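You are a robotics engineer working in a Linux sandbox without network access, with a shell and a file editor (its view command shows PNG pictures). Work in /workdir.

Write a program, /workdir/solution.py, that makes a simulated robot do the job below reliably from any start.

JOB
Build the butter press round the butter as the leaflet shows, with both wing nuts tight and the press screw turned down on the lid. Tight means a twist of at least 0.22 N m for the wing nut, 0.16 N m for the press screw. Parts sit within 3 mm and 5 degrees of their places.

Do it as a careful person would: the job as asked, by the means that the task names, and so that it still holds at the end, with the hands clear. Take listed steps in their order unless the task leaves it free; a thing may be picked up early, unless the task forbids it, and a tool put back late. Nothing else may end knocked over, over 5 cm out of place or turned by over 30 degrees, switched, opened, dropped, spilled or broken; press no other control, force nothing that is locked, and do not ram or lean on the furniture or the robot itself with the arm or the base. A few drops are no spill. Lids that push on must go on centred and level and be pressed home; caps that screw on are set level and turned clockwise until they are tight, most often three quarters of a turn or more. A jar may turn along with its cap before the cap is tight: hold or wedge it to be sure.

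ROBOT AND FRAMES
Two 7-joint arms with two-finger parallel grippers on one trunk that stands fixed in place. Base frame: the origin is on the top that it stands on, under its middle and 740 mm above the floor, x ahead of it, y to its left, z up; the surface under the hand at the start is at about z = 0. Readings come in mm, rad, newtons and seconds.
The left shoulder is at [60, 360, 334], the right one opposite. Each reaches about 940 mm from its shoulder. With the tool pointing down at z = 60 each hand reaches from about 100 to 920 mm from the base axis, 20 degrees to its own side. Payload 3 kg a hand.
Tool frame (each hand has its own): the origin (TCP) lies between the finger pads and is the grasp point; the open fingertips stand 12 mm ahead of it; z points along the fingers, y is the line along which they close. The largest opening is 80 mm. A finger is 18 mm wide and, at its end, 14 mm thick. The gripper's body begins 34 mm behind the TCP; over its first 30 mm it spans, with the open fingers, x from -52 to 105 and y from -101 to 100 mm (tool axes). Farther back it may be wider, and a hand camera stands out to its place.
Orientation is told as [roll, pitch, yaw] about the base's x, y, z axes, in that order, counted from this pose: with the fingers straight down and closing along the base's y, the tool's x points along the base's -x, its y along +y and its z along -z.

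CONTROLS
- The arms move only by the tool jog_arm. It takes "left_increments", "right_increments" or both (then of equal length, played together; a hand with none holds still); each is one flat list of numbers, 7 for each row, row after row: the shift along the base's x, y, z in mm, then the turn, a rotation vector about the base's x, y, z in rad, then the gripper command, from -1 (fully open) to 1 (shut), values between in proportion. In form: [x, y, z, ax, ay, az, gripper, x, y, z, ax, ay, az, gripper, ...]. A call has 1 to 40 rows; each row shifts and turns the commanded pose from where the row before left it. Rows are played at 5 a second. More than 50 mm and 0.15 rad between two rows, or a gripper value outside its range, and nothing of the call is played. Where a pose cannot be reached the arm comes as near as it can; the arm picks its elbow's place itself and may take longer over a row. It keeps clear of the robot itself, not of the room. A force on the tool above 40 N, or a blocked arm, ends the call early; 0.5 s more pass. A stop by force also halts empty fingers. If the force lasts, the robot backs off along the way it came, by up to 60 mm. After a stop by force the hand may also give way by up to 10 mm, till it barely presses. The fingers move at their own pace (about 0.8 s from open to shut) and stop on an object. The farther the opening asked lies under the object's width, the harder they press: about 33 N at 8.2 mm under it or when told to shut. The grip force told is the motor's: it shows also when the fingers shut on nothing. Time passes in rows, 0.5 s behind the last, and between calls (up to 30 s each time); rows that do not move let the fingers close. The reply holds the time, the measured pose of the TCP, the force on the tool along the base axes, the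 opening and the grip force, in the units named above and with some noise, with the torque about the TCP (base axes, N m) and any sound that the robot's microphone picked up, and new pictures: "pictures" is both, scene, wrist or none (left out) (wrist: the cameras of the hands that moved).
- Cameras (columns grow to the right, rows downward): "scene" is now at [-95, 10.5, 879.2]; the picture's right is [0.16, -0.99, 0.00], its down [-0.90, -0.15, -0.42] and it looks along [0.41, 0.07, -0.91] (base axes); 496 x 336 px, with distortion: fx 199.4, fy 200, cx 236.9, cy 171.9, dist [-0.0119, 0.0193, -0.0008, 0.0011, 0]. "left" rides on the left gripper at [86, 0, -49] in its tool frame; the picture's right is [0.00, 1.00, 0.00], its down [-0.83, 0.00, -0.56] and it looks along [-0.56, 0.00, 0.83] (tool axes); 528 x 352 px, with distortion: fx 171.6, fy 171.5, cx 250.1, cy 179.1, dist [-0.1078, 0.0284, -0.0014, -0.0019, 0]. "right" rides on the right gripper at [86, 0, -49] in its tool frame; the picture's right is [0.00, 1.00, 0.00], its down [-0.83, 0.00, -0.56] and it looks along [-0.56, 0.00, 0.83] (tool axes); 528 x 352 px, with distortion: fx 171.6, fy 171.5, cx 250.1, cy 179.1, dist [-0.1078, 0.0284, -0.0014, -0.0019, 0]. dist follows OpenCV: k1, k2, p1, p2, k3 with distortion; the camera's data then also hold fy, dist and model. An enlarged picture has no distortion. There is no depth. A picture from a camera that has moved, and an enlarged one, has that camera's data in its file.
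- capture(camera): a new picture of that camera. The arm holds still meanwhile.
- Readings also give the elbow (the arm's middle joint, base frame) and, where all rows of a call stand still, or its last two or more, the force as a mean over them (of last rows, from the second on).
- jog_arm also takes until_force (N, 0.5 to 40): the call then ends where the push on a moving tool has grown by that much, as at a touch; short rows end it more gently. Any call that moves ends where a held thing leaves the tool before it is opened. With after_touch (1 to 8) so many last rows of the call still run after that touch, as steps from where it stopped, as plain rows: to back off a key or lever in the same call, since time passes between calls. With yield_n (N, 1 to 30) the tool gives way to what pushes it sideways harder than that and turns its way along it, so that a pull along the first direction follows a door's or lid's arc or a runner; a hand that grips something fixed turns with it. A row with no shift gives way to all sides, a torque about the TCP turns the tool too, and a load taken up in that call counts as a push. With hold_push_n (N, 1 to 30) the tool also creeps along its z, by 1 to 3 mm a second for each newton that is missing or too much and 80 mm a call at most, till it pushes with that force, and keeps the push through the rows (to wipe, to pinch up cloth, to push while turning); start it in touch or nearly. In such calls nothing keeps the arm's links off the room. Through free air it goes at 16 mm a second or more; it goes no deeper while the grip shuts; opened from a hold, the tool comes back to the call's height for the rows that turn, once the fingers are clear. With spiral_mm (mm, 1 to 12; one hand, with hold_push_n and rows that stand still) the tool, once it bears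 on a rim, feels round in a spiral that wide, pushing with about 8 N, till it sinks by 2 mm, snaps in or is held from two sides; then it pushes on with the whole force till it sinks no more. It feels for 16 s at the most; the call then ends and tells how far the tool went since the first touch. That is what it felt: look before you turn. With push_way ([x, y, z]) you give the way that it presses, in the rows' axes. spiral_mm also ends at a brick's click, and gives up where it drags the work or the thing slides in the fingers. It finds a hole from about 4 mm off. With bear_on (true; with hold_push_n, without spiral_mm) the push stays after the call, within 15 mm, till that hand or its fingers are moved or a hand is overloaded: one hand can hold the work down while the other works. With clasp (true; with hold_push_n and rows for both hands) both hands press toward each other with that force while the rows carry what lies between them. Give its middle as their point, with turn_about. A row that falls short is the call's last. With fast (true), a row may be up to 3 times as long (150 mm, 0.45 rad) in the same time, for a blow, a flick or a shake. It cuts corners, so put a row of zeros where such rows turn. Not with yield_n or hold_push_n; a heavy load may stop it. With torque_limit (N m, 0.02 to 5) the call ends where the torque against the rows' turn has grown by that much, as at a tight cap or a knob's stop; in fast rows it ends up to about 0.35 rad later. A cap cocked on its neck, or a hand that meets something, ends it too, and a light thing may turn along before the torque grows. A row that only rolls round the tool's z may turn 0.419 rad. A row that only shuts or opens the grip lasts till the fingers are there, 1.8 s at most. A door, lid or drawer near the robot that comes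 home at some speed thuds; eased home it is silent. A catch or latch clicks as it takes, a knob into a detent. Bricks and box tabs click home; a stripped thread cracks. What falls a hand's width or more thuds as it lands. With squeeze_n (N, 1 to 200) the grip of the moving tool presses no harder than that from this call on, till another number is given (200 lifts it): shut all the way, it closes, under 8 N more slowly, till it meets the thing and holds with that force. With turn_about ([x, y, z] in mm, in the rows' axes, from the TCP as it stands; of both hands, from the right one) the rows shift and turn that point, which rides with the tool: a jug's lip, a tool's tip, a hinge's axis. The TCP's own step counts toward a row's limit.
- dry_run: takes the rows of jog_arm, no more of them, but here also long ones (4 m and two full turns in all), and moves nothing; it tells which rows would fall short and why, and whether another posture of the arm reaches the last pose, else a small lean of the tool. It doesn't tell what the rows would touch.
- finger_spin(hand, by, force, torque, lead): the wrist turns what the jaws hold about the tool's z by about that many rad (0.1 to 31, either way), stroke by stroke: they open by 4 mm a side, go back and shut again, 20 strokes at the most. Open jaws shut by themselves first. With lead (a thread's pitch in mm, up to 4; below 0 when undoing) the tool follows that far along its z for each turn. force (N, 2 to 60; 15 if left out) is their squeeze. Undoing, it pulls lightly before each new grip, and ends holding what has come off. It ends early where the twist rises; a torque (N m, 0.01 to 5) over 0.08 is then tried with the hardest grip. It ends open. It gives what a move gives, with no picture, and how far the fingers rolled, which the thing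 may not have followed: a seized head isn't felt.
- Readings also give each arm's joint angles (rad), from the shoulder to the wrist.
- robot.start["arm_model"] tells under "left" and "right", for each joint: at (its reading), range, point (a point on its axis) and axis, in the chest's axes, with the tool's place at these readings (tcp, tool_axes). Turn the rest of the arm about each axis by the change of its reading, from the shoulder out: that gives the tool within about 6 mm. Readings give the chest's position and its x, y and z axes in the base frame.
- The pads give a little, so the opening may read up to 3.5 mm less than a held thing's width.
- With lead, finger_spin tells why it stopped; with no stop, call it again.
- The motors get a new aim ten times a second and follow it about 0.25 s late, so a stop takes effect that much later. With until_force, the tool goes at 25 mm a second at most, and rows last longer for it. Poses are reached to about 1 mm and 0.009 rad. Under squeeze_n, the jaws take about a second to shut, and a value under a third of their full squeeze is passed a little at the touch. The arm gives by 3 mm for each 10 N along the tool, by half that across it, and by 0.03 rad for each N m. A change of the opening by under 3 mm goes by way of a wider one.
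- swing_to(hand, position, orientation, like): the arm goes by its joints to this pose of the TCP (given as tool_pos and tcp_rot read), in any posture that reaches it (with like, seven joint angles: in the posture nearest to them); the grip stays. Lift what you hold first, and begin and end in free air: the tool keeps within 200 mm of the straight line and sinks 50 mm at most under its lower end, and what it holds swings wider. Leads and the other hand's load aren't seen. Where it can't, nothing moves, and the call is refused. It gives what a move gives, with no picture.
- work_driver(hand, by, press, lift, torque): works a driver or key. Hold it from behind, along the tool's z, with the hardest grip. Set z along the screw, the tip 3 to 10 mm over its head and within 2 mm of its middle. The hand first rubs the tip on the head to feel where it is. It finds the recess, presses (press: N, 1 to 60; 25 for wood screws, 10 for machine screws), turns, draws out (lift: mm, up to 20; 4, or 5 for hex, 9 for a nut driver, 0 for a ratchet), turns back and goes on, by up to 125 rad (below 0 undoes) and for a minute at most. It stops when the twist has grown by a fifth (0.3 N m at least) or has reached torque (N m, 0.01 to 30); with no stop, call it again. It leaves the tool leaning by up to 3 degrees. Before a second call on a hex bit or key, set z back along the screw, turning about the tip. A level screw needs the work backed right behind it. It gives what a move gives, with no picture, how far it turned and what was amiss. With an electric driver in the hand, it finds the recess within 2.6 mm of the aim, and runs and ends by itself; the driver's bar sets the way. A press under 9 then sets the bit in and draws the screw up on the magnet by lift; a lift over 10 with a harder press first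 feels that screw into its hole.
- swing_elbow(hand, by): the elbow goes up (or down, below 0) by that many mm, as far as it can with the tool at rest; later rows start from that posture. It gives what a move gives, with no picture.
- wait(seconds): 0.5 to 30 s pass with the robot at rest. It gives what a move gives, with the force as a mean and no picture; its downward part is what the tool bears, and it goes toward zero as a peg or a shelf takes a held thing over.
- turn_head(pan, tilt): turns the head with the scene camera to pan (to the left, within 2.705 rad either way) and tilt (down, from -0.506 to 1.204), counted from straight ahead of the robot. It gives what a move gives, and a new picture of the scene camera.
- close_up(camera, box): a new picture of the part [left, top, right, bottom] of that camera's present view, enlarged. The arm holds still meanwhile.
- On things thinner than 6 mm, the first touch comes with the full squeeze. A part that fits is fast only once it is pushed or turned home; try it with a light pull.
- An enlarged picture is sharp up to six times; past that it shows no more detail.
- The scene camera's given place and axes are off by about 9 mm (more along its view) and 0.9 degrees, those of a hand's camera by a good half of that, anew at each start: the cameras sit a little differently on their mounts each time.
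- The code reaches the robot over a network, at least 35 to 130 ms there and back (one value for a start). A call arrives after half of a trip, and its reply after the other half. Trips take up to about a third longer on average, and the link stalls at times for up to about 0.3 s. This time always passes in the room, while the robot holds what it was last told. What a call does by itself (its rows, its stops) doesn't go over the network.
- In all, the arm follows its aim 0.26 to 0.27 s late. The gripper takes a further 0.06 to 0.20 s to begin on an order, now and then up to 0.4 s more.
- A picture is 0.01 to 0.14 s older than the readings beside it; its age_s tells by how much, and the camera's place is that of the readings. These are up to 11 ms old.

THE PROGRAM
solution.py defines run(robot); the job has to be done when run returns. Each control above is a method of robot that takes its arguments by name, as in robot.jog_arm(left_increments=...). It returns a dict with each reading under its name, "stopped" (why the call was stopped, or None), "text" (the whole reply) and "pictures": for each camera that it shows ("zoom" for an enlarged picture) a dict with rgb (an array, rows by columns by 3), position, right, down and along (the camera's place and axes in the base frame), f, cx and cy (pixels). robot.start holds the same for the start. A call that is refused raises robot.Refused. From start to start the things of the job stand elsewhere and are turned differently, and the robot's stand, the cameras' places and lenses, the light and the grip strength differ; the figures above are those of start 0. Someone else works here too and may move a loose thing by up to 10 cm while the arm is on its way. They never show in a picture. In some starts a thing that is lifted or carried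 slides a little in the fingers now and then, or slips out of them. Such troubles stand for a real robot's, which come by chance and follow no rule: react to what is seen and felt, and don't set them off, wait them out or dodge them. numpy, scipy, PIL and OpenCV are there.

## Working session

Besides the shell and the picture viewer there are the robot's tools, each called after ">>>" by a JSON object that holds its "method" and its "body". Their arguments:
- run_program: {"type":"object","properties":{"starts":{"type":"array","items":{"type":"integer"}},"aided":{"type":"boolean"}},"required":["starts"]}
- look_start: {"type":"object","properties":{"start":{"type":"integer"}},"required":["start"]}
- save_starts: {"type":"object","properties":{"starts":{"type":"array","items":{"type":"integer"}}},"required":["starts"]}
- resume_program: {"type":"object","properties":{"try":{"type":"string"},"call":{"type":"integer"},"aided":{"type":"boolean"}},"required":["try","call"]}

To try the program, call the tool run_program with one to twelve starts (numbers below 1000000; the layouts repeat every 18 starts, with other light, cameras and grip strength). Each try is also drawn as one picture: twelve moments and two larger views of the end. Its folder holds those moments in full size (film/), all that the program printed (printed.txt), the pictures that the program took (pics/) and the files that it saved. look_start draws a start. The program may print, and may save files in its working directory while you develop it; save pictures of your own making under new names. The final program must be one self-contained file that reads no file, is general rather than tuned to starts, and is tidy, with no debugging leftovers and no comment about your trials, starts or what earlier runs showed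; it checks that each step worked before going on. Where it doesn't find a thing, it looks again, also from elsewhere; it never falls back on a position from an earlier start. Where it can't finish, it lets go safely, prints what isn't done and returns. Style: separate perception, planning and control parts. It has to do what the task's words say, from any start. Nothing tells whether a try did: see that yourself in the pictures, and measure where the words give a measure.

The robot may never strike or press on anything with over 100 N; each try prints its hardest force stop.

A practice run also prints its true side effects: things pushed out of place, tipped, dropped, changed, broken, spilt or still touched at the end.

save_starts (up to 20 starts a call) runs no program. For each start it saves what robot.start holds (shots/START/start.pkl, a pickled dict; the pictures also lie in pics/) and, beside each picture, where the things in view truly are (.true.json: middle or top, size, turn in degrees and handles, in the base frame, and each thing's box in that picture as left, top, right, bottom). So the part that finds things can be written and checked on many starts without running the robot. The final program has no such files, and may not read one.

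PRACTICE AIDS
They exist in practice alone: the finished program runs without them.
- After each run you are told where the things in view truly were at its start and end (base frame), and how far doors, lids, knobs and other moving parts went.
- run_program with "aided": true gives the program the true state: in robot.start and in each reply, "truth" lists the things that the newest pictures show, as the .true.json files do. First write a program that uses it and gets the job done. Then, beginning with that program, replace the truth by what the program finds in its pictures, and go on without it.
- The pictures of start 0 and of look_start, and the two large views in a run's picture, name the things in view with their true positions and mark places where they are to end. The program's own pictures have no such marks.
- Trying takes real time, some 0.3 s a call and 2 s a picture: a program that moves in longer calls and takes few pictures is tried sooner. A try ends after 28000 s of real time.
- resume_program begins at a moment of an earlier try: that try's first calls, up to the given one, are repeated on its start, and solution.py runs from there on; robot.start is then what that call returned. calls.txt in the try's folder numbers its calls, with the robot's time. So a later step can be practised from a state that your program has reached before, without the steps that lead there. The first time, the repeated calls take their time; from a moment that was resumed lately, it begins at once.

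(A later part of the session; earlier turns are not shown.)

```bash
cd /workdir && cat lg; ./lg 039_start159 0 400 200 | head -60; sed -n 260,580p src/f_job.py
```

```text
#!/bin/bash
# lg RUN [from-call] [to-call] [width] [extra exclusions]
d=$(ls -d /workdir/runs/$1 /workdir/runs/$1* 2>/dev/null | head -1)
grep -v -E ' (detect|found|suspect|still|off|creep) |refound screw|dry ok|^  File|^    +[~^a-z]|CHECKPOINT|Traceback' $d/log.txt | grep -v -E "${5:-NOTHINGHERE}" | awk -v a=${2:-0} -v b=${3:-99999} '($1+0>=a && $1+0<=b) || (/^[A-Za-z<]/ && b>9000)' | sed 's/\.00\b//g; s/-0\b /0 /g' | cut -c1-${4:-200}
  24   53.2 calibrated [0.82 0.82 0.83 0.85 0.86 0.89] [[1.51 -0.48 4.9](-5 -4 5) [-1.49 -0.97 8.2](-6 2 -1)] <board [294.8 44.8 -0] 92.0 err [0.78 -0.23 -0] -0.0 t0>
  46   91.5 locate 0.04 0.57 <butter [196.3 302.0 37.0] -67.8 err [-105.9 -156.4 -5.9] 28.2 t0> [0.03 0.24 -0.97] v40 v43 v46
  55  107.1 locate -0.07 0.12 <butter [418.8 31.3 135.1] 155.0 err [130.9 -432.4 125.8] 71.0 t0> [0.65 -0.11 0.76] v49 v52 v55
  64  123.3 locate -0.02 0.41 <side [177.0 331.8 80.7] 12.5 err [-208.3 -79.5 34.3] -80.5 t0> [0.97 0.23 -0.04] v58 v61 v64
  73  138.8 locate -0.07 0.05 <side [191.0 176.3 136.4] 55.5 err [-196.5 -183.6 60.7] -37.5 t0> [0.56 -0.01 -0.83] v67 v70 v73
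  82  155.3 locate -0.08 0.24 <side [215.3 280.1 89.6] 42.2 err [-190.0 -61.9 34.2] -50.8 t0> [0.87 -0.39 -0.28] v76 v79 v82
  91  171.0 locate -0.07 0.10 <side [201.7 171.0 146.3] -118.5 err [-183.9 -190.4 70.5] -31.5 t0> [-0.55 -0.10 -0.83] v85 v88 v91
 108  205.1 refound rack None
 108  205.1 refound side None
 108  205.1 refound side None
 108  205.1 refound block None
 108  205.1 refound end <end [391.8 336.6 8.0] 3.5 err [-80.2 493.6 0] -77.5 t0>
 108  205.1 refound end <end [454.9 -215.9 8.0] 81.4 err [-7.1 0.06 0] 0.4 t0>
 108  205.1 refound dish None
 108  205.1 refound butter None
 117  220.7 locate 0.03 0.46 <butter [196.3 303.7 0.20] -67.8 err [-102.4 -152.6 -4.3] 28.2 t0> [0 0.03 1] v111 v114 v117
 129  246.7 locate 0.01 0.40 <butter [476.9 -134.6 35.5] 171.1 err [176.0 -609.4 7.2] 87.1 t0> [-0.01 -0.98 -0.22] v123 v126 v129
 142  271.1 locate -0.02 0.42 <butter [408.3 392.8 63.7] 24.1 err [125.7 -62.4 51.7] -59.9 t0> [-0.77 0.18 0.62] v135 v138 v142
 152  286.7 locate -0.07 0.18 <butter [445.9 191.4 66.8] 13.0 err [161.8 -273.0 53.6] -71.0 t0> [-0.73 0.40 0.55] v146 v149 v152
 166  316.0 locate 0.04 0.32 <side [429.6 -207.4 26.5] -99.7 err [15.1 -593.6 -19.0] -12.7 t0> [0.03 -1 -0.01] v160 v163 v166
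 178  341.3 locate -0.08 0.18 <side [212.1 301.8 77.9] -67.6 err [-188.1 -75.5 -4.1] 19.4 t0> [0 0.03 -1] v172 v175 v178
 187  356.8 locate -0.02 0.41 <side [256.9 -75.5 186.0] 81.3 err [-178.1 -456.3 148.5] -11.7 t0> [0.78 -0.60 0.20] v181 v184 v187
 201  387.6 locate 0.07 0.42 <side [491.7 -216.6 43.2] 81.8 err [56.7 -588.1 -8.3] -11.2 t0> [0.05 -0.98 -0.18] v195 v198 v201
 213  413.4 locate -0.09 0.17 <side [210.1 274.2 82.2] -82.5 err [-200.9 -107.7 2.51] 4.5 t0> [0.10 0.34 -0.94] v207 v210 v213
 222  428.7 locate -0.04 0.01 <side [207.2 224.5 64.5] 56.7 err [-193.5 -154.8 56.4] -36.3 t0> [0.08 -0.01 1] v216 v219 v222
 235  455.9 locate 0.23 0.56 <screw [455.1 -274.6 9.0] 81.3 err [0.84 -0.34 -0.26] 0.3 t0> [0 -0.04 1] v229 v232 v235
 247  477.1 refound rack None
 247  477.1 refound side None
 247  477.1 refound side None
 247  477.1 refound block <block [460.6 -231.0 0] 80.8>
 247  477.1 refound end <end [470.3 -170.4 8.0] -99.0 err [-1.75 -13.4 0] 0.0 t0>
 247  477.1 refound dish <dish [567.6 -493.6 -0] 90.0>
 247  477.1 refound butter None
 247  477.1 refound plate <plate [194.5 299.9 -0] 112.9 err [1.46 0.88 -0] 0.9 t0>
 247  477.1 refound nut None
 260  503.9 locate -0.13 0.30 <butter [475.8 -180.5 42.3] 22.0 err [179.7 -617.6 22.8] -62.0 t0> [-0.89 -0.39 0.23] v254 v257 v260
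 272  525.8 locate -0.06 0.44 <butter [437.6 72.5 74.3] 173.5 err [155.4 -383.7 61.7] 89.5 t0> [0.81 0.05 0.59] v266 v269 v272
 281  538.7 locate -0.02 0 <side [203.7 -96.1 214.2] 125.9 err [-161.9 -460.1 178.5] 32.9 t0> [0.70 0.67 0.25] v275 v278 v281
 290  552.4 locate -0.06 0.08 <side [217.0 205.1 91.0] 60.6 err [-195.6 -191.6 74.1] -32.4 t0> [0.65 -0.04 0.76] v284 v287 v290
 304  584.3 locate 0.01 0.38 <nut [431.5 -133.1 19.0] -103.2 err [183.3 198.0 8.2] -21.2 t0> [0.98 -0.22 0.01] v298 v301 v304
 313  597.5 locate 0 0.32 <nut [220.4 -493.1 13.8] -172.4 err [-32.2 -167.7 7.6] 89.6 t0> [0.74 -0.51 0.44] v307 v310 v313
 322  614.4 locate 0.04 0.27 <nut [295.2 -587.1 27.0] -48.3 err [44.1 -246.5 15.8] 33.7 t0> [-0.84 -0.55 -0.02] v316 v319 v322
 333  637.5 locate -0.18 0.29 <nut [223.3 263.4 19.0] 46.8 err [65.3 515.6 5.7] -28.2 t0> [-0.08 -0.98 -0.21] v327 v330 v333
 345  663.5 locate 0.38 0.86 <nut [150.2 -245.9 0.61] 75.1 err [0.27 -0.71 0.61] 0.1 t0> [-0.02 0 1] v339 v342 v345
 357  685.4 refound rack None
 357  685.4 refound side None
 357  685.4 refound side None
 357  685.4 refound block None
 357  685.4 refound end None
 357  685.4 refound end None
 357  685.4 refound dish <dish [77.7 -618.6 -0] 89.9 err [-220.3 -1074.6 -0.50] 5.9 t0>
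 357  685.4 refound butter None
 370  714.0 locate -0.01 0.35 <butter [481.5 -188.4 62.9] -7.0 err [168.4 -641.7 26.8] 89.0 t0> [-0.78 -0.03 -0.62] v364 v367 v370
 382  740.6 locate -0.08 0.31 <butter [415.3 341.8 42.9] 114.2 err [116.7 -131.8 27.3] 30.2 t0> [0.88 -0.18 0.43] v376 v379 v382
 391  755.3 locate 0.06 0.53 <butter [195.8 302.2 45.8] 112.3 err [-101.8 -153.7 2.34] 28.3 t0> [0 0.02 -1] v385 v388 v391
 400  770.7 locate -0.07 0.43 <butter [264.6 176.9 97.9] -70.9 err [-52.8 -279.9 75.6] 25.1 t0> [0.95 0.28 0.09] v394 v397 v400
<run_path>.Trouble: the butter was not found

        note('gripped', hand.width, difference(hand.pose, part.pose @ plan.grasp)[:3])  # DEBUG
        if not -4.5 < hand.width - plan.grip.width < 2.5:
            raise Trouble(f"the fingers did not get the {part.name}")
        plan.held = inverse(hand.pose) @ part.pose
        plan.held[1, 3] = inverse(plan.grasp)[1, 3]

    def carry(self, plan):
        """Lifts the held part, and brings it over its goal."""
        hand = plan.hand
        hand.ease(raised(hand.aim, plan.grip.depth))
        if hand.force[2] < -HEAVIEST:
            raise Blocked(f"the {plan.part.name} hangs on to something")
        note('  lifted', hand.force)  # DEBUG
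        hand.travel(path(hand.aim, plan.crossing[0]) + plan.crossing[1:])
        if not plan.holds:
            raise Dropped("the part slipped out of the fingers")

    def release(self, plan, opening=0):
        hand, plan.held = plan.hand, None
        hand.set_opening(max(opening, hand.width + RELEASE_GAP, plan.grip.width + RELEASE_GAP))
        hand.ease(plan.grip.backed(hand.aim))
        hand.go_by(hand.arm.outward(raised(hand.aim, 40)))

    def set_down(self, plan, goal, height):
        """Lowers the held part from so high above a goal till it rests, and lets it go."""
        hand, place = plan.hand, goal @ inverse(plan.held)
        hand.go(raised(place, height))
        if hand.touch(raised(place, -8), 4, row=2.5) and (hand.pose - place)[2, 3] > 3:
            hand.touch(raised(place, -8), 6, row=2)
        note('set down', difference(goal, plan.hand.pose @ plan.held))  # DEBUG
        plan.part.pose = goal
        self.release(plan)

    def drag(self, plan):
        """Sets the fingertips on the part, or round a boss on it, and slides it over the mat."""
        hand, part, grip = plan.hand, plan.part, plan.grip
        self.approach(plan)
        if not hand.touch(raised(part.pose @ plan.grasp, -8), 2, row=2):
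            raise Trouble(f"the {part.name} is not where it was")
        if grip.gap:
            hand.set_opening(grip.width - 3)
        held = inverse(hand.pose) @ part.pose
        hand.bear(path(hand.aim, plan.goal @ inverse(held), row=(5, 0.04), eased=False), 5)
        note('dragged', difference(plan.goal, hand.pose @ held), hand.force, hand.width)  # DEBUG
        part.pose = shift(*(hand.pose @ held - plan.goal)[:2, 3]) @ plan.goal
        hand.set_opening(grip.opening)
        hand.ease(grip.backed(hand.aim))
        hand.go_by(hand.arm.outward(raised(hand.aim, LOOK_HEIGHT - grip.depth)))

    def move_aside(self, plan):
        """Drags, carries or turns a part to where it is easier to take, and sees how it has come to rest."""
        if plan.grip.drags:
            self.drag(plan)
        else:
            self.take(plan)
            self.carry(plan)
            self.set_down(plan, plan.goal, plan.hover)
        if plan.grip in STEPS[plan.part.name].aside:
            self.look_closely(plan.hand, plan.part, spin=0.4)
            self.plan = None
        else:
            self.failed.append(plan)
            self.lose(plan.part)
            self.plan = None
            self.survey()

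    def clear_crossbar(self):
        """Takes the crossbar from behind the board while it can be had, if the mould will be in the hand's way."""
        step, later = STEPS["crossbar"], [Thing("mould", MOULD, self.press.pose)]
        for _ in range(4):
            planner, bar = self.planner(step), self.parts(step)[0]
            if not is_stray(bar) and next(planner.within(self.scene + later).fittings([bar], EASY), None):
                return
            plan = self.get_ready([planner.detours(bar, later), planner.detours(bar)]
                                  + [planner.rescues(bar), planner.tugs(bar)] * is_stray(bar))
            if not plan:
                return
            self.move_aside(plan)

    def straighten(self, number):
        """Stands up a side that has tipped, by closing the fingers gently where it ought to be."""
        pieces = self.pieces
        planner, side = self.planner(STEPS["side"]).within(pieces + self.scene[1:]), pieces[number]
        plan = self.get_ready([planner.moves(STRAIGHTENING_GRIP, side, [(0, side.pose)], DESPERATE)])
        if plan:
            hand = plan.hand
            hand.opening = plan.grip.opening
            hand.go_by(*hand.arm.way_down(plan.pick, plan.grip.backed(plan.pick))[:3])
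            if not hand.touch(plan.pick, 5):
                hand.set_opening(0, squeeze_n=7)
            note('straightened', hand.width, hand.force)  # DEBUG
            self.release(plan)
            self.check_press(hand.look(self.press.surroundings(0)))
            self.plan = None

    # ---- Fitting ----

    def sight(self, plan, seat, gripped, from_aside):
        """Measures the held part against the press, if need be also with the other hand's camera."""
        hand, part, goal = plan.hand, plan.part, self.press.pose @ seat
        part.pose = hand.pose @ gripped
        points = np.vstack([part.surroundings(8), part.at(goal).surroundings(8),
                            apply(self.press.pose, [(x, y, TOP) for x in span(80) for y in span(45)])])
        views = [hand.look(points)]
        before = self.press.pose  # DEBUG
        self.check_press(views[0])
        views += self.side_views(hand, goal, points) if from_aside else []
        score = fit_held(views, part, self.scene, hand.pose)
        note('sight', score, difference(before, self.press.pose)[:2], difference(gripped, inverse(hand.pose) @ part.pose), *views, part)  # DEBUG
        plan.held = inverse(hand.pose) @ part.pose
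        slide, home = plan.held @ inverse(gripped), self.press.pose @ seat @ inverse(plan.held)
        slid = abs(slide[2, 3]) + 40 * abs(rotation_vector(slide)[1])
        cramped = slid > 1 and crowding(home, hand.width + RELEASE_GAP, Obstacles([self.press])) > DESPERATE
        if score < part.kind.faintest or slid > 11 or cramped:
            raise Trouble(f"the {part.name} has shifted in the fingers")

    def push_home(self, step, hand, home):
        """Lowers the held part from above its seat; tells whether it got there."""
        hand.go(raised(home, step.entry + 5))
        if step.entry > step.lead_in and hand.touch(raised(home, step.lead_in + 3), 4):
            note('insert early', difference(home, hand.pose), hand.force)  # DEBUG
            return False
        if not hand.touch(raised(home, step.lead_in - 5), step.push, row=1.5):
            hand.touch(raised(home, -6), step.push, row=3)
        if step.thread + 1.2 < (hand.pose - home)[2, 3] < step.lead_in - 1:
            hand.touch(raised(home, -6), 1.5 * step.push, row=1.5)
        note('insert', difference(home, hand.pose), hand.force, hand.torque)  # DEBUG
        return (hand.pose - home)[2, 3] < step.thread + 1.8

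    def insert(self, plan, seat):
        """Tries the part on its seat, and if it catches, a little beside it."""
        hand, step, gripped = plan.hand, plan.step, plan.held
        for attempt, offset in enumerate(SEARCH):
            self.sight(plan, seat, gripped, from_aside=step.edge_on or attempt > 0)
            if attempt and self.tipped:
                raise Trouble("a side of the mould has tipped")
            home = self.press.pose @ shift(*offset) @ seat @ inverse(plan.held)
            if self.push_home(step, hand, home):
                plan.part.pose = raised(self.press.pose @ seat, (hand.pose - home)[2, 3])
                return
            hand.ease(raised(home, plan.hover))
        raise Trouble(f"the {step.name} does not go in")

    def tighten(self, plan, seat):
        """Turns a threaded part down, half a turn to each grip, till it holds its torque."""
        hand, step, part, plan.held = plan.hand, plan.step, plan.part, None     # its thread bears it now
        home = self.press.pose @ seat
        axis, gap = home[:3, 3], (part.pose - home)[2, 3]
        for _ in range(int(2 * (step.thread + 5) / step.pitch) + 4):
            start, brisk = hand.pose, lean(hand.aim) < 0.02 and gap > 1 + step.pitch
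            tight = hand.twist(axis, step.pitch / 2 + 0.4, step.torque, 0.3 if brisk else 0.1)
            gap += (hand.pose - start)[2, 3]
            part.pose = raised(home, gap) @ turn(z=hand_heading(hand.pose) - hand_heading(start))
            note('turn', tight, gap, hand.force, hand.torque[2], hand.width)  # DEBUG
            if tight:
                return
            hand.set_opening(TURNING_OPENING)
            end = turn_about(axis, -np.pi) @ raised(home @ plan.grasp, max(gap, 1))
            hand.travel(path(hand.aim, end) + stroke(end, axis, np.pi, row=0.4))
            hand.set_opening(0)
            if hand.width < plan.grip.width - 5:
                raise Dropped(f"the {step.name} came off")
        raise Trouble(f"the {step.name} does not get tight")

    def verify(self, hand, part, seat):
        """Counts a part as built in, if it is seen on its seat."""
        step, views = STEPS[part.name], [hand.look(self.press.surroundings(0))]
        self.check_press(views[0])
        if step.thread:     # it may have turned less than the fingers
            part.pose = self.press.pose @ shift(*seat[:3, 3]) @ turn(z=heading(part.pose) - heading(self.press.pose))
            settle(views, part, self.scene, spin=0.7)
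            seat = shift(*seat[:3, 3]) @ turn(z=heading(part.pose) - heading(self.press.pose))
        part.pose = self.press.pose @ seat
        if step.edge_on:
            views += self.side_views(hand, part.pose, np.vstack([part.surroundings(8), self.press.surroundings(-25)]))
        wanted = part.centre()
        score, error = fit_seated(views, part, self.scene), part.centre() - wanted
        note('verify', score, error, *views, part)  # DEBUG
        if score < part.kind.faintest - 0.1 or norm(error[:2]) > 3 or abs(error[2]) > (5 if len(views) == 1 else 2.5):
            raise Trouble(f"the {part.name} is not seen in its place")
        self.book(part, seat)

    def build_in(self, plan, set_on):
        """Brings a part to its seat, unless it is set on already, and tightens it if it has a thread."""
        step, seat = plan.step, inverse(self.press.pose) @ plan.goal
        self.take(plan)
        if not set_on:
            self.carry(plan)
            self.insert(plan, seat)
        if plan.grip.slants:        # a slanting hand cannot turn it
            self.release(plan)
        else:
            if step.thread:
                self.tighten(plan, seat)
            self.release(plan, TURNING_OPENING if step.thread else 0)
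            self.verify(plan.hand, plan.part, seat)
        self.plan = None

    def fit_part(self, step):
        """Fits the next part of a step. One that has fallen over or is hard to take is first stood up or moved."""
        for number in self.tipped:
            self.straighten(number)
        count = len(self.built)
        for moves in range(8):
            planner, parts = self.planner(step), self.parts(step)
            seated = [part for part in parts if planner.seat_of(part) is not None]
            if seated and not step.thread:
                self.book(seated[0], inverse(self.press.pose) @ planner.seat_of(seated[0]))
            else:
                plan = self.get_ready([planner.fittings(seated, DESPERATE)] if seated else planner.searches(parts, moves < 3))
                if not plan:
                    raise Trouble(f"no hand can bring the {step.name} to its place")
                if plan.step:
                    self.build_in(plan, plan.part in seated)
                else:
                    self.move_aside(plan)
            if len(self.built) > count:
                return
        raise Trouble(f"the {step.name} stays hard to take")

    # ---- After trouble ----

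    def park(self, plan):
        """Sets a held part down on a free spot."""
        parking = next(self.planner(STEPS[plan.part.name]).parkings(plan), None)
        if not parking:
            raise Trouble("there is no free spot")
        note('park', parking.cost, parking.goal[:2, 3])  # DEBUG
        plan.hand.travel(path(plan.hand.aim, parking.crossing[0]) + parking.crossing[1:])
        self.set_down(plan, parking.goal, parking.hover)

    def put_back(self, plan):
        """Takes a held part back along the way that it came."""
        hand, way = plan.hand, plan.crossing
        nearest = int(np.argmin([norm(difference(hand.aim, pose) * [1, 1, 0.3, 100, 100, 100]) for pose in way]))
        hand.ease(raised(hand.aim, max((way[nearest] - hand.aim)[2, 3], 1)))
        hand.travel(path(hand.aim, way[nearest]) + way[nearest::-1])
        self.set_down(plan, plan.origin, plan.grip.depth)

    def lower(self, plan):
        """Sets a held part down on whatever is under it."""
        plan.hand.touch(raised(plan.hand.aim, -plan.part.at(plan.hand.aim @ plan.held).bottom() - 5), 4)
        plan.part.pose = plan.hand.pose @ plan.held
        self.release(plan)

    def back_off(self, doubtful):
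        """Sets a held part down and frees the fingers. A part that was touched, or is doubtful, counts as lost."""
        plan, self.plan = self.plan, None
        if not plan:
            return
        self.take_turn(plan.hand)
        for way_out in [self.park] * (plan not in self.failed) + [self.put_back, self.lower]:
            if plan.holds:
                with contextlib.suppress(Trouble):
                    way_out(plan)
        hand = plan.hand
        if plan.held is not None:
            plan.part.pose = hand.pose @ plan.held
        if plan.origin is not None:
            self.lose(plan.part, plan.origin)
        elif doubtful:
            self.lose(plan.part)
        if hand.opening < hand.width + 2:
            hand.set_opening(hand.width + RELEASE_GAP)
        hand.play(path(hand.aim, plan.grip.backed(hand.aim), row=(8, 0.1)))

    def persist(self, action, *arguments):
        """Tries an action, and after trouble again with a fresh look over the table."""
        troubles = []
        while True:
            try:
                if troubles and self.things:
                    self.back_off(doubtful=len(troubles) > 1)
                    self.survey()
                return action(*arguments)
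            except Trouble as trouble:
                print(f"Trouble: {trouble}.")
                note('TROUBLE', str(trouble), [h.pose[:3, 3] for h in self.hands if h.pose[0, 3] > 0])  # DEBUG
                troubles.append(str(trouble))
                if isinstance(trouble, Blocked) and self.plan:
                    self.failed.append(self.plan)
                if troubles.count(troubles[-1]) > 4 or len(troubles) > 12:
                    raise

    # ---- From start to end ----

    def work(self):
        if not self.things:
            self.persist(self.calibrate)
            self.persist(self.survey)
        for step in STEPS.values():
            if step.name == "butter" and self.open_seats["butter"]:
                self.persist(self.clear_crossbar)
            while self.open_seats[step.name]:
                checkpoint(self)  # DEBUG
                self.persist(self.fit_part, step)

    def leave(self):
        """Lets go of all, and takes the hands away."""
        with contextlib.suppress(Trouble):
            self.back_off(doubtful=False)
        for hand in self.hands:
            with contextlib.suppress(Trouble):
                hand.retire()


def run(robot):
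    job = Job(robot)
    try:
        job.work()
        print("The press is built, and the nuts and the screw are tight.")
    except (Trouble, robot.Refused) as trouble:
        left = ", ".join(name for name, seats in job.open_seats.items() for _ in seats)
        print(f"Not finished, because {trouble}. Not fitted: {left}.")
    job.leave()
```

```bash
cd /workdir && grep -E ' (detect|found|suspect) ' runs/039_start159/log.txt | awk '$1<50' | cut -c1-200 | head -60; ls runs/039_start159/pics | head -40; cat vv.py
```

```text
   7   14.2 detect board False []
   7   14.2 detect board True [0.60 0.31 0.30]
  37   73.9 detect crossbar False []
  37   73.9 detect crossbar True [0.63 0.55 0.31 0.31]
  37   73.9 found crossbar <crossbar [458.4 142.5 0.00] 85.9 err [1.44 -0.49 -1.00] -0.1 t0>
  37   73.9 detect rack False []
  37   73.9 detect rack True [0.41 0.39 0.32 0.24]
  37   73.9 found rack None
  37   73.9 detect side False []
  37   73.9 detect side True [0.30 0.26 0.25 0.22]
  37   73.9 found side None
  37   73.9 detect side False []
  37   73.9 detect side True [0.30 0.26 0.25 0.22]
  37   73.9 found side None
  37   73.9 detect block False []
  37   73.9 detect block True [0.86 0.59 0.58 0.50]
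  37   73.9 found block <block [462.7 -217.1 0.00] 80.8>
  37   73.9 detect end False [0.89 0.89 0.85 0.75]
  37   73.9 found end <end [462.6 -217.0 8.0] 81.1 err [0.61 -0.99 0.00] 0.1 t0>
  37   73.9 detect end False [0.85 0.75 0.00 0.00]
  37   73.9 found end <end [472.2 -157.7 8.0] -99.1 err [0.20 -0.69 0.00] -0.1 t0>
  37   73.9 detect screw False [0.61 0.00 0.00]
  37   73.9 found screw <screw [453.0 -274.3 8.0] -99.2 err [-0.02 -0.31 -1.25] -0.2 t0>
  37   73.9 detect dish False []
  37   73.9 detect dish True [0.51 0.40 0.36 0.24]
  37   73.9 found dish <dish [516.0 -492.0 0.00] 89.9 err [218.0 -948.0 -0.50] 5.9 t0>
  37   73.9 detect butter False [0.00 0.00 0.00 0.00]
  37   73.9 detect butter True [0.40 0.39 0.34 0.30]
  37   73.9 found butter None
  37   73.9 detect lid False []
  37   73.9 detect lid True [0.91 0.52 0.39 0.32]
  37   73.9 found lid <lid [348.6 -255.7 0.00] 84.0 err [0.56 -0.74 0.00] 0.0 t0>
  37   73.9 detect plate False []
  37   73.9 detect plate True [0.76 0.27 0.26 0.18]
  37   73.9 found plate <plate [194.7 299.5 0.00] 112.5 err [1.68 0.45 0.00] 0.5 t0>
  37   73.9 detect clamp False []
  37   73.9 detect clamp True [0.86 0.82 0.82 0.73]
  37   73.9 found clamp <clamp [227.9 -187.1 0.00] 78.0 err [-0.14 -0.07 0.00] -0.0 t0>
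  37   73.9 detect clamp False []
  37   73.9 detect clamp True [0.82 0.73 0.67 0.66]
  37   73.9 found clamp <clamp [339.0 -140.5 -0.00] 94.7 err [0.03 -1.45 -0.00] -0.3 t0>
  37   73.9 detect nut False []
  37   73.9 detect nut True [0.81 0.81 0.70 0.30]
  37   73.9 found nut <nut [150.1 -244.6 -0.00] 74.6 err [0.11 0.41 -0.00] -0.4 t0>
  37   73.9 detect nut False []
  37   73.9 detect nut True [0.81 0.30 0.28 0.25]
  37   73.9 found nut <nut [259.3 -333.2 -0.00] 97.9 err [0.33 -0.23 -0.00] -0.1 t0>
  37   73.9 detect butter False [0.00 0.00 0.00 0.00]
  37   73.9 detect butter True []
  37   73.9   suspect 2.52 [206.4 301.4 25.3]
000_left.json
000_left.png
000_right.json
000_right.png
000_scene.json
000_scene.png
009_zoom.json
009_zoom.png
012_zoom.json
012_zoom.png
015_zoom.json
015_zoom.png
026_zoom.json
026_zoom.png
029_zoom.json
029_zoom.png
032_zoom.json
032_zoom.png
037_zoom.json
037_zoom.png
040_zoom.json
040_zoom.png
048_zoom.json
048_zoom.png
052_zoom.json
052_zoom.png
056_zoom.json
056_zoom.png
059_zoom.json
059_zoom.png
063_zoom.json
063_zoom.png
066_zoom.json
066_zoom.png
070_zoom.json
070_zoom.png
074_zoom.json
074_zoom.png
078_zoom.json
078_zoom.png
from dv import *
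import sys,glob
def views_of(run):
    d=sorted(glob.glob(f'/workdir/runs/{run}*'))[0]; shots,views=load(d+'/views.pkl')
    for s in shots.values():
        if s['pic']['rgb'].ndim<3: s['pic']['rgb']=cv2.imdecode(s['pic']['rgb'],1)[...,::-1]
    return shots,views
def mk(shots,n,mount=None):
    s=shots[n]; m=Thing('m',None,s['mount'] if mount is None else mount)
    return View(s['pic'],m,[Thing('f',visible_hand(s['width']),s['pose'])])
if __name__=='__main__':
    shots,views=views_of(sys.argv[1]); ims=[]
    for a in sys.argv[2:]:
        n=int(a.rstrip('r')); rec=[v for v in views if v[1]==n]
        v=mk(shots,n,rec[-1][4] if rec else None)
        if a.endswith('r') or not rec: ims.append(cv2.resize(np.ascontiguousarray(((shots[n]['pic']['rgb'][...,::-1]/255.)**.7*255).astype(np.uint8)),None,fx=1.5,fy=1.5,interpolation=cv2.INTER_CUBIC)); continue
        scene=rec[-1][2]; th=[t for t in scene if any(np.allclose(t.pose,x.pose) for x in rec[-1][3])]
        v.image=(v.image/255)**.7*255
        ims.append(draw(v,th,scene,1.5))
    mont(ims,'tmp/a.png',2 if len(ims)>1 else 1)
```

```bash
cd /workdir && cat src/c_perception.py
```

```text
# ======================================================================================
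# Perception
# ======================================================================================

# How far a fit may shift and turn a standing thing, and, in the tool's axes, a held one.
ON_TABLE = np.array([8, 8, 0, 0, 0, 0.15])
ANYHOW = np.array([6, 6, 6, 0.15, 0.15, 0.15])
FIRMLY_HELD = np.array([0.7, 0.4, 0.3, 0.003, 0.005, 0.005])
LOOSELY_HELD = np.array([0.4, 0.4, 3, 0.003, 0.07, 0.005])
SEATED = np.array([3, 3, 3, 0.05, 0.05, 0.05])
IN_GROOVE = np.array([1, 1, 0, 0.02, 0, 0])
NEARLY_UPRIGHT = np.cos(0.1)


class View:
    """An undistorted picture; mount corrects the camera's stated pose."""

    def __init__(self, picture, mount, fingers=()):
        self.image = cv2.GaussianBlur(picture["rgb"].astype(np.float32), (0, 0), 0.8)
        self.focal = picture["f"]
        self.middle = np.array([picture["cx"], picture["cy"]]) - 0.5
        self.stated = shift(*picture["position"])
        axes = np.array([picture["right"], picture["down"], picture["along"]]).T
        self.stated[:3, :3] = Rotation.from_matrix(axes).as_matrix()
        self.mount, self.fingers = mount, list(fingers)

    @property
    def pose(self):
        return self.stated @ self.mount.pose

    @property
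    def eye(self):
        return self.pose[:3, 3]

    def project(self, points):
        local = apply(inverse(self.pose), points)
        return local[..., :2] / local[..., 2:].clip(min=1) * self.focal + self.middle

    def shows(self, points, scene=(), border=4):
        """Which points lie in the picture with nothing in front of them."""
        pixels = self.project(points)
        shown = ((pixels > border) & (pixels < np.array(self.image.shape[1::-1]) - 1 - border)).all(1)
        for things, shrink in (scene, 0.2), (self.fingers, -1.5):
            for thing in things:
                local = inverse(thing.pose)
                shown[shown] = ~thing.shape.blocks(apply(local, self.eye), apply(local, points[shown]), shrink)
        return shown

    def cover(self, things, margin):
        """A mask of the pixels that the things cover."""
        mask = np.zeros(self.image.shape[:2], np.float32)
        for thing in things:
            for low, high in thing.shape.hull_boxes():
                pixels = self.project(apply(thing.pose, list(itertools.product(*zip(low - margin, high + margin)))))
                cv2.fillConvexPoly(mask, cv2.convexHull(pixels.clip(-1e4, 1e4).round().astype(np.int32)), 1)
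        return mask

    def colours(self):
        """Redness, blueness and brightness of each pixel against the mat, which is the least red thing."""
        red, green, blue = np.log(self.image + 8).transpose(2, 0, 1)
        colours = np.dstack([red - green, blue - green, green])
        return colours - np.median(colours[red - green < np.percentile(red - green, 40)], axis=0)


def sample(image, pixels):
    pixels = (pixels if pixels.ndim > 2 else pixels[None]).astype(np.float32)
    return cv2.remap(image, pixels, None, cv2.INTER_LINEAR, borderMode=cv2.BORDER_REPLICATE)


def likeness(colours, colour):
    return np.exp(-0.5 * (((colours - colour[0]) / colour[1]) ** 2).sum(-1)).astype(np.float32)


class EdgeMatch:
    """The visible edge points of a thing, and the edges that a view shows across each of them."""

    def __init__(self, view, thing, scene, reach):
        self.view, self.thing = view, thing
        points, tangents = thing.shape.edges_from(apply(inverse(thing.pose), view.eye))
        shown = view.shows(apply(thing.pose, points), [thing] + [other for other in scene if other is not thing])
        self.points = points[shown]
        self.pixels = view.project(apply(thing.pose, self.points))
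        along = unit(view.project(apply(thing.pose, self.points + 0.1 * tangents[shown])) - self.pixels)
        rays = unit(self.points - apply(inverse(thing.pose), view.eye))
        self.lengths = np.linalg.norm(np.cross(rays, tangents[shown]), axis=1)      # 0 for an edge seen end-on
        self.normals = along[:, ::-1] * [1, -1]
        self.scale = view.focal / max(norm(thing.centre() - view.eye), 70)      # pixels to a mm
        self.blur = np.hypot(0.6, 0.3 * self.scale)
        if len(self.points):
            self._search(along, min(reach * self.scale, 40) + 3 * self.blur + 2)

    def _search(self, along, reach):
        steps = np.arange(-np.ceil(reach), np.ceil(reach) + 0.1, 0.5)
        across = self.pixels[:, None] + steps[:, None] * self.normals[:, None]
        profile = np.mean([sample(self.view.image, across + k * along[:, None]) for k in (-2, 0, 2)], axis=0)
        slope = np.linalg.norm(profile[:, 2:] - profile[:, :-2], axis=2)
        before, peak, after = slope[:, :-2], slope[:, 1:-1], slope[:, 2:]
        contrast = (peak / (0.035 * profile[:, 2:-2].mean(2) + 2.5)) ** 2
        self.strengths = contrast / (1 + contrast) * ((peak > before) & (peak >= after))
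        self.offsets = steps[2:-2] + 0.25 * (before - after) / np.minimum(before - 2 * peak + after, -1e-6)

    def errors(self, spread):
        """For each point the way to its likeliest edge, in pixels, and how well that edge agrees."""
        moved = self.view.project(apply(self.thing.pose, self.points)) - self.pixels
        gaps = self.offsets - (moved * self.normals).sum(1)[:, None]
        agreement = self.strengths * np.exp(-0.5 * (gaps / spread) ** 2)
        best = np.arange(len(gaps)), agreement.argmax(1)
        return gaps[best], agreement[best]

    def jacobian(self, frame):
        """How the points move across their edges when they are shifted and turned in a frame."""
        points, camera = apply(self.thing.pose, self.points), self.view.pose
        local = apply(inverse(camera), points)
        depthwise = -(self.normals * local[:, :2]).sum(1) / local[:, 2]
        pull = np.c_[self.normals, depthwise] * (self.view.focal / local[:, 2:]) @ camera[:3, :3].T
        return np.c_[pull @ frame[:3, :3], np.cross(points - frame[:3, 3], pull) @ frame[:3, :3]]


def match_edges(views, things, scene, reach):
    matches = [EdgeMatch(view, thing, scene, reach) for view in views for thing in things]
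    return [match for match in matches if len(match.points) >= 8]


def agreement(views, thing, scene):
    """How well the views show the thing's edges where its pose puts them, from 0 to 1."""
    matches = match_edges(views, [thing], scene, 0)
    return sum(m.errors(1.3 * m.blur)[1] @ m.lengths for m in matches) / (sum(m.lengths.sum() for m in matches) + 1e-6)


def support(views, thing, scene):
    """Unlike agreement, this grows with the number of edges that are seen to fit."""
    matches = match_edges(views, [thing], scene, 0)
    return sum((m.errors(1.3 * m.blur)[1] - 0.4) @ m.lengths for m in matches) / len(views) / len(thing.shape.points)


def fit(views, things, loose, scene, reach=4.0, pivot=shift()):
    """Lays the things' edges on those in the views by changing the poses in loose.

    loose maps things and camera mounts to the shifts and turns that they are allowed about
    the pivot, a frame in their own axes. reach is how far, in mm, the edges may be off.
    """
    slots = {item: slice(6 * k, 6 * k + 6) for k, item in enumerate(loose)}
    stiffness = 1 / np.concatenate(list(loose.values())).clip(min=1e-6) ** 2
    change = np.zeros(len(stiffness))
    for off in np.geomspace(reach, 0.2, 3 + int(reach > 3) + int(reach > 8)):
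        matches = match_edges(views, things, scene, 1.5 * off)
        for narrowing in 0.9, 0.7, 0.5, 0.4:
            normal, pull = np.diag(stiffness), -stiffness * change
            for match in matches:
                spread = np.hypot(1.3 * match.blur, narrowing * off * match.scale)
                gaps, weights = match.errors(spread)
                rows = np.zeros((len(gaps), len(change)))
                if match.thing in slots:
                    rows[:, slots[match.thing]] = match.jacobian(match.thing.pose @ pivot)
                if match.view.mount in slots:
                    rows[:, slots[match.view.mount]] = -match.jacobian(match.view.pose @ pivot)
                weighted = rows.T * weights * match.lengths / (2 * spread) ** 2
                normal, pull = normal + weighted @ rows, pull + weighted @ gaps
            step = np.linalg.solve(normal, pull)
            change += step
            for item, slot in slots.items():
                item.pose = item.pose @ pivot @ advance(shift(), step[slot]) @ inverse(pivot)


class PlanView:
    """A view redrawn as seen from straight above, one map for each height, to search things in."""

    CELL, DIRECTIONS = 2.0, 12
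    REGION = (0, 740), (-620, 700)

    def __init__(self, view):
        self.view, self.colours, self.maps = view, view.colours(), {}
        cells = np.stack(np.meshgrid(*(np.arange(*ends, 10.0) for ends in self.REGION), [0.0]), -1).reshape(-1, 3)
        cells = cells[view.shows(cells), :2]
        axes = [np.arange(low, high, self.CELL) for low, high in zip(cells.min(0) - 10, cells.max(0) + 10)]
        self.grid = np.stack(np.meshgrid(*axes, indexing="ij"), -1)
        self.free = None
        self.claim([])

    def claim(self, things, margin=-1.5):
        """Leaves only those pixels free that neither the fingers nor these things cover."""
        self.free = np.pad(1 - self.view.cover(things + self.view.fingers, margin)[2:-2, 2:-2], 2)

    def redraw(self, image, height):
        return sample(image, self.view.project(np.dstack([self.grid, np.full(self.grid.shape[:2], height)])))

    def colour_map(self, colour, height):
        return self.redraw(likeness(self.colours, colour) * self.free, height)

    def edge_maps(self, height):
        """For each direction, how surely an edge that runs that way passes through each cell."""
        if height not in self.maps:
            image = self.redraw(np.log(self.view.image + 20), height)
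            x, y = (cv2.Sobel(image, cv2.CV_32F, *order) / 8 for order in ((0, 1), (1, 0)))
            xx, xy, yy = (x * x).sum(2), (x * y).sum(2), (y * y).sum(2)
            ways = np.linspace(0, 2 * np.pi, self.DIRECTIONS, endpoint=False, dtype=np.float32)[:, None, None]
            along = (xx + yy) / 2 + (xx - yy) / 2 * np.cos(ways) + xy * np.sin(ways)
            self.maps[height] = (xx + yy - along) / (xx + yy + 5 * along + 0.04 ** 2)
        return self.maps[height]

    def gather(self, maps, layers, cells, points):
        """For each cell the mean over points, counted from that cell, each read from its layer of maps."""
        strides = [maps.shape[2], 1]
        offsets = layers * maps[0].size + np.round(points[:, :2] / self.CELL).astype(int) @ strides
        return maps.take(offsets[:, None] + cells @ strides, mode="clip").mean(0)

    def guesses(self, kind, count):
        """The likeliest poses of a standing thing of this kind, by its upper edges and its colours."""
        shape = kind.shape
        upper = (np.abs(shape.tangents[:, 2]) < 0.8) & ~shape.blocks(1e5 * UP, shape.points)
        upper &= shape.points[:, 2] > min(height for *_, height in kind.patches) - 3
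        chosen = np.flatnonzero(upper)[::max(1, upper.sum() // 50)]
        points, slants = shape.points[chosen], np.arctan2(shape.tangents[chosen, 1], shape.tangents[chosen, 0])
        heights, levels = np.unique(kind.foot + 2 * np.round(points[:, 2] / 2), return_inverse=True)
        edges = np.concatenate([self.edge_maps(height) for height in heights])
        tints = np.array([self.colour_map(colour, kind.foot + height) for colour, *_, height in kind.patches])
        spots = np.array([(x, y, k) for k, (_, xs, ys, _) in enumerate(kind.patches) for x in xs for y in ys])
        window = max(int(np.ptp(shape.corners()[:, :2], axis=0).min() / self.CELL), 15)
        cells = np.argwhere(cv2.blur(tints.max(0), (window, window)) > 0.04)
        best, best_yaw = np.zeros((2, *self.grid.shape[:2]), np.float32)
        steps = int(kind.period * np.hypot(*points[:, :2].T).max() / 3.5) + 1
        for yaw in np.linspace(0, min(kind.period, np.pi), steps, endpoint=False):
            tint = self.gather(tints, spots[:, 2], cells, apply(turn(z=yaw), spots))
            likely = cells[tint > 0.15]
            ways = np.round((slants + yaw) / np.pi * self.DIRECTIONS).astype(int) % self.DIRECTIONS
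            score = self.gather(edges, levels * self.DIRECTIONS + ways, likely, apply(turn(z=yaw), points))
            score *= tint[tint > 0.15] ** 0.4
            better = score > best[tuple(likely.T)]
            best[tuple(likely[better].T)], best_yaw[tuple(likely[better].T)] = score[better], yaw
        peaks = map(tuple, np.argwhere((best == cv2.dilate(best, np.ones((7, 7)))) & (best > 0.2)))
        peaks = sorted(peaks, key=lambda cell: -best[cell])[:count]
        return [shift(*self.grid[cell], kind.foot) @ turn(z=best_yaw[cell]) for cell in peaks]

    def tint(self, thing):
        """How well the thing's spots have their colours, from 0 to 1."""
        values = []
        for colour, xs, ys, height in thing.kind.patches:
            pixels = self.view.project(apply(thing.pose, list(itertools.product(xs, ys, [height]))))
            values.append(np.mean(likeness(sample(self.colours, pixels), colour) * sample(self.free, pixels)))
        return float(np.prod(values) ** (1 / len(values)))

    def outlines(self, mask, least):
        """The table points of each patch of a mask that has at least so many square mm."""
        count, labels = cv2.connectedComponents(cv2.morphologyEx(mask.astype(np.uint8), cv2.MORPH_OPEN, np.ones((2, 2))))
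        patches = (self.grid[labels == label] for label in range(1, count))
        return [patch for patch in patches if len(patch) * self.CELL ** 2 > least]

    def leaflets(self):
        """The white sheets that lean away from the robot, found by their edges on the table."""
        found = []
        for patch in self.outlines(self.colour_map(WHITE, 0) > 0.25, 2000):
            ys, first = np.unique(patch[:, 1], return_index=True)
            xs = patch[first, 0]
            slants = np.linspace(-0.4, 0.4, 81)
            gaps = xs - slants[:, None] * ys
            fronts = np.percentile(gaps, 25, axis=1)
            on_edge = np.abs(gaps - fronts[:, None]) < 3
            k = on_edge.sum(1).argmax()
            low, high = ys[on_edge[k]][[0, -1]]
            if on_edge[k].sum() * self.CELL > 130 and xs.min() > 300:
                middle = (low + high) / 2
                pose = shift(fronts[k] + slants[k] * middle - 1, middle) @ turn(z=-slants[k]) @ turn(y=LEAFLET_LEAN)
                found.append(Thing("leaflet", Shape().solid((0, 60), span((high - low) / 2 + 2), (0, 300)), pose))
        return found

    def clutter(self, known):
        """Whatever is neither mat nor a known thing, as boxes to keep clear of."""
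        self.claim(known, margin=8)
        redness, blueness, brightness = self.colours.transpose(2, 0, 1)
        foreign = redness + 0.15 * brightness.clip(-0.3, 0.5) > 0.14
        found = []
        for patch in self.outlines(self.redraw(foreign * self.free, 0) > 0.5, 500):
            middle, size, degrees = cv2.minAreaRect(patch.astype(np.float32))
            shape = Shape().solid(span(size[0] / 2), span(size[1] / 2), (0, CLUTTER_HEIGHT))
            found.append(Thing("clutter", shape, shift(*middle) @ turn(z=np.radians(degrees))))
        return found


def best_fit(views, thing, scene, play, starts, pivot=shift()):
    """Fits the thing from several starting poses, keeps the best, and tells how well it agrees."""
    trials, others = [thing.at(pose) for pose in starts], [other for other in scene if other is not thing]
    for trial in trials:
        fit(views, [trial], {trial: play}, others, pivot=pivot)
    scores = [agreement(views, trial, others) for trial in trials]
    thing.pose = trials[int(np.argmax(scores))].pose
    return max(scores)


def settle(views, thing, scene, reach=0, spin=0.0, both_ways=True):
    """Fits a resting thing that may be so far off and so much turned; a standing one both ways round if they differ."""
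    pivot = shift(*thing.shape.centre()) @ inverse(righting(thing.pose[2, :3]))
    period, steps = thing.kind.period if is_upright(thing.pose) else np.pi, np.arange(-reach, reach + 1, 5)
    count = int(spin * np.ptp(thing.shape.corners()) / 15)
    yaws = list(np.arange(-count, count + 1) * spin / max(count, 1)) + [np.pi] * (both_ways and period > np.pi)
    starts = [thing.pose @ pivot @ shift(x, y) @ turn(z=yaw) @ inverse(pivot) for x in steps for y in steps for yaw in yaws]
    return best_fit(views, thing, scene, ON_TABLE * [1, 1, 1, 1, 1, period > 0], starts, pivot)


def fit_held(views, part, scene, tool):
    """Fits a held part. It is taken to sit as it was gripped, unless a slid pose agrees clearly better.

    A single view shows a slide poorly; with a second one it is looked for farther, and believed sooner.
    """
    held, slid, single = inverse(tool) @ part.pose, part.at(part.pose), len(views) == 1
    spin = np.array([0, 0, 0, 0, 0, 0.2 * (part.name in ("lid", "nut"))])       # these are held by a round stem
    pivots = 0.07 * (np.arange(-1, 2) if single else np.arange(-4, 5))
    starts = [tool @ shift(z=z) @ turn(y=pivot) @ held for z in (0, 4) for pivot in pivots]
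    others, play = [thing for thing in scene if thing is not part], LOOSELY_HELD * [1 if single else 4, 1, 1, 1, 1, 1]
    firm = best_fit(views, part, others, FIRMLY_HELD + spin, [tool @ shift(x) @ held for x in (0, -1, 1)], inverse(held))
    loose = best_fit(views, slid, others, play + spin, starts, inverse(held))
    if loose > firm + .02: note('  held', firm, loose, difference(held, inverse(tool) @ slid.pose), part, slid)  # DEBUG
    if loose > firm + (0.11 if single else 0.03):
        part.pose = slid.pose
    return max(firm, loose)


def fit_seated(views, part, scene):
    """Fits a part that should be on its seat. Two views can also tell whether it is resting on one end."""
    size, middle = np.ptp(part.shape.corners()[:, :2], axis=0), shift(*part.shape.centre())
    across = np.eye(3)[size.argmin()]
    cocked = [part.pose @ shift(z=5) @ middle @ turn(*across * rise / size.max()) @ inverse(middle) for rise in span(10)]
    return best_fit(views, part, scene, SEATED, [part.pose] + cocked * (len(views) > 1), middle)


def has_tipped(view, side, scene):
    """Whether a side leans in its groove."""
    foot, others = shift(z=5), [thing for thing in scene if thing is not side]
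    starts = [side.pose @ foot @ turn(x=roll) @ inverse(foot) for roll in (0, 0.08, 0.14, -0.14)]
    scores = [best_fit([view], side.at(start), others, IN_GROOVE, [start], foot) for start in starts]
    return max(scores) > scores[0] + 0.2


def overlaps(thing, scene):
    """Whether the thing's middle lies within another part of the kit, other than its holder."""
    for other in scene:
        if other.kind and other.name != thing.kind.holder:
            middle, corners = apply(inverse(other.pose), thing.centre()), other.shape.corners()
            if (middle > corners.min(0) - 3).all() and (middle < corners.max(0) + 3).all():
                return True
    return False


def rate(plan, thing, scene, both_ways=True):
    """Fits the thing to a plan's view, and tells how surely it stands there."""
    shown = plan.view.shows(apply(thing.pose, thing.shape.points)).mean()
    if shown < 0.6 or plan.tint(thing) < 0.05:
        return 0.0
    return settle([plan.view], thing, scene, both_ways=both_ways) * plan.tint(thing) ** 0.3 * shown


def still_there(plans, thing, scene):
    others = [other for other in scene if other is not thing and other.kind]
    trials = [(plan, thing.at(thing.pose)) for plan in plans]
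    score, trial = max(((rate(plan, trial, others, False), trial) for plan, trial in trials), key=lambda pair: pair[0])
    if score < .6: note('  still', score, trial)  # DEBUG
    if score > 0.5:
        thing.pose = trial.pose
    return score > 0.5


def detect(plans, name, scene, least=0.45):
    """A thing of this kind that is not in the scene yet, or None. Its holder is searched first."""
    kind = KINDS[name]
    holders = [thing for thing in scene if thing.name == kind.holder]
    sockets = [holder.pose @ turn(z=yaw) @ shift(*socket, kind.foot)
               for holder in holders for yaw in (0, np.pi) for socket in kind.sockets]
    for plan in plans:
        plan.claim([thing for thing in scene if thing not in holders])
    for anywhere, least in (False, 0.3), (True, least):
        rated = []
        for plan in plans:
            for pose in plan.guesses(kind, 3) if anywhere else sockets:
                thing = Thing(name, kind.shape, pose, kind)
                rated.append((rate(plan, thing, scene), thing))
        rated = [(score, thing) for score, thing in rated if not overlaps(thing, scene)]
        score, thing = max(rated, key=lambda pair: pair[0], default=(0, None))
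        note('detect', name, anywhere, sorted([r[0] for r in rated])[::-1][:4])  # DEBUG
        if score > least:
            return thing
    return None


def evidence(view, kind, scene, margin=0.5):
    """How much each pixel's colour speaks for a thing of this kind and against all that is known, from -1 to 1."""
    def tint(palette):
        return np.max([likeness(colours, (mean, np.multiply(spread, [1, 1, 1.5]))) for mean, spread in palette], axis=0)

    colours = view.colours()
    own, rival = tint(kind.colours), likeness(colours, MAT) + 0.08
    for thing in scene:
        rival = np.maximum(rival, view.cover([thing], margin) * (tint(thing.kind.colours) if thing.kind else own))
    return (own - rival) / (own + rival) * np.pad(1 - view.cover(view.fingers, 1)[1:-1, 1:-1], 1)


class Silhouettes:
    """Searches views for the pose in which a thing covers most pixels of its colours, and fewest others."""

    def __init__(self, views, kind, scene):
        self.views, self.kind = views, kind
        self.maps = self.sharp = [evidence(view, kind, scene) for view in views]
        points, self.normals = kind.shape.skin(160)
        self.points = points - kind.shape.centre()

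    def blur(self, width, point):
        self.maps = [cv2.GaussianBlur(image, (0, 0), width * view.focal / norm(view.eye - point))
                     for image, view in zip(self.sharp, self.views)]

    def scores(self, centres, turns):
        points = centres[:, None] + self.points @ turns.transpose(0, 2, 1)
        total = points[..., 2].min(1).clip(max=0) / 20      # it cannot sink into the table
        for view, image in zip(self.views, self.maps):
            facing = (np.einsum("nij,ni->nj", turns, unit(view.eye - centres)) @ self.normals.T).clip(min=0)
            total += 4 * (facing * sample(image, view.project(points))).mean(1) / len(self.views)
        return total

    def search(self, around, reach, count=600):
        """The best poses within reach of a point, by climbing from many random ones."""
        random, size = np.random.default_rng(0), np.linalg.norm(self.points, axis=1).max()
        self.blur(size / 6, around)
        centres = around + random.uniform(-reach, reach, (20, count, 3))
        centres[..., 2] = np.abs(centres[..., 2])
        hull = sum(sample(image, view.project(centres)) for view, image in zip(self.views, self.maps))
        centres = centres[hull.argmax(0), np.arange(count)]
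        turns = Rotation.random(count, random_state=0).as_matrix()
        for step in 0.4, 0.2, 0.1, 0.05, 0.025:
            self.blur(max(step * size / 4, 0.5), around)
            scores = self.scores(centres, turns)
            for _ in range(25):
                moves = random.normal(0, step, (len(scores), 6)) * (random.random((len(scores), 6)) < 0.5)
                trial = centres + moves[:, :3] * size / 2, Rotation.from_rotvec(moves[:, 3:]).as_matrix() @ turns
                gains = (self.scores(*trial) - scores).clip(min=0)
                centres[gains > 0], turns[gains > 0], scores = trial[0][gains > 0], trial[1][gains > 0], scores + gains
            features = np.c_[centres / size, turns.reshape(-1, 9) / 2]
            outdone = ((cdist(features, features) < 0.25) & (scores[:, None] < scores)).any(1)
            best = np.argsort(outdone - scores)[:len(scores) // 2]
            centres, turns = centres[best], turns[best]
        poses = np.tile(np.eye(4), (len(turns), 1, 1))
        poses[:, :3, :3], poses[:, :3, 3] = turns, centres - turns @ self.kind.shape.centre()
        return list(poses)

    def score(self, thing):
        return float(self.scores(thing.centre()[None], thing.pose[None, :3, :3])[0])


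def look_alikes(kind):
    """The turns about its middle after which a thing fills much the same box, one for each way up."""
    size, middle, found = np.ptp(kind.shape.corners(), axis=0), shift(*kind.shape.centre()), []
    for vector in Rotation.create_group("O").as_rotvec():
        pose = turn(*vector)
        twin = kind.period < 4 and any(np.allclose(pose[:, 2], other[:, 2]) for other in found)
        if np.allclose(np.abs(pose[:3, :3]) @ size, size, rtol=0.22) and not twin:
            found.append(pose)
    return [middle @ pose @ inverse(middle) for pose in found]


def buried(thing, scene):
    """The greatest share of a thing that lies within one of the others."""
    points, normals = thing.shape.skin(60)
    points = apply(thing.pose, points - 2 * normals)
    return max(other.shape.holds(apply(inverse(other.pose), points)).mean() for other in scene)


def tidied(thing):
    """A round thing turned till its y is level, and one that nearly stands stood quite upright."""
    up = thing.pose[2, :3]
    if up[2] > NEARLY_UPRIGHT:
        x, y, height = thing.centre() - thing.shape.centre()
        height = min(0, thing.kind.foot, height, key=lambda level: 2.5 if level == height else abs(level - height))
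        return thing.at(shift(x, y, height) @ turn(z=heading(thing.pose)))
    return thing if thing.kind.period else thing.at(thing.pose @ turn(z=np.arctan2(up[1], up[0])))


def locate(views, name, scene, around, hints):
    """A thing of this kind that lies anyhow near a point, or None. The hints are poses that it may well have."""
    def rating(thing):
        return support(views, thing, scene) + 0.15 * silhouettes.score(thing) - max(buried(thing, scene) - 0.45, 0)

    def refine(poses):
        trials = [Thing(name, kind.shape, pose, kind) for pose in poses]
        for trial in trials:
            fit(views, [trial], {trial: ANYHOW}, scene, 5, shift(*kind.shape.centre()))
        note('refine', [(rating(t), t) for t in trials])  # DEBUG
        return max(trials, key=lambda trial: rating(trial) + 0.02 * (trial.pose[2, 2] > NEARLY_UPRIGHT))

    kind = KINDS[name]
    silhouettes = Silhouettes(views, kind, scene)
    best = refine(silhouettes.search(around, 65)[:12] + [pose for pose in hints if norm(pose[:2, 3] - around[:2]) < 110])
    best = refine([best.pose @ flip for flip in look_alikes(kind)])
    note('locate', rating(best), agreement(views, best, scene), best, best.pose[2, :3], *views)  # DEBUG
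    return tidied(best) if rating(best) > 0.085 and agreement(views, best, scene) > 0.4 else None


def landing(start, end, scene):
    """The first point of a straight way at which a small part would rest on a thing of the kit; else the way's end."""
    way = np.linspace(start, end, 150)
    rests = np.any([thing.shape.holds(apply(inverse(thing.pose), way - 10 * UP)) for thing in scene if thing.kind], axis=0)
    return way[rests.argmax() if rests.any() else -1]


def suspects(plans, name, scene, likely):
    """Points at which the views show unexplained patches of a thing's colours; first those near a likely point."""
    kind, rated, points = replace(KINDS[name], trim=()), [], []
    sizes = np.ptp(kind.shape.hull_boxes(), axis=1)
    usual = (sizes * np.roll(sizes, 1, axis=1)).sum() / 2       # the mean area of its silhouette
    for plan in plans:
        for patch in plan.outlines(plan.redraw(evidence(plan.view, kind, scene, 3), 14) > 0.3, usual / 12):
            point = landing(plan.view.eye, np.r_[patch.mean(0), 14], scene)
            area = len(patch) * (plan.CELL * (plan.view.eye - point)[2] / (plan.view.eye[2] - 14)) ** 2
            rated.append((abs(np.log(area / usual)) + min(norm((point - other)[:2]) for other in likely) / 130, point))
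    for cost, point in sorted(rated, key=lambda pair: pair[0]):
        if cost < 4.5 and all(norm(point - other) > 45 for other in points):
            note('  suspect', cost, point)  # DEBUG
            points.append(point)
    return points
```

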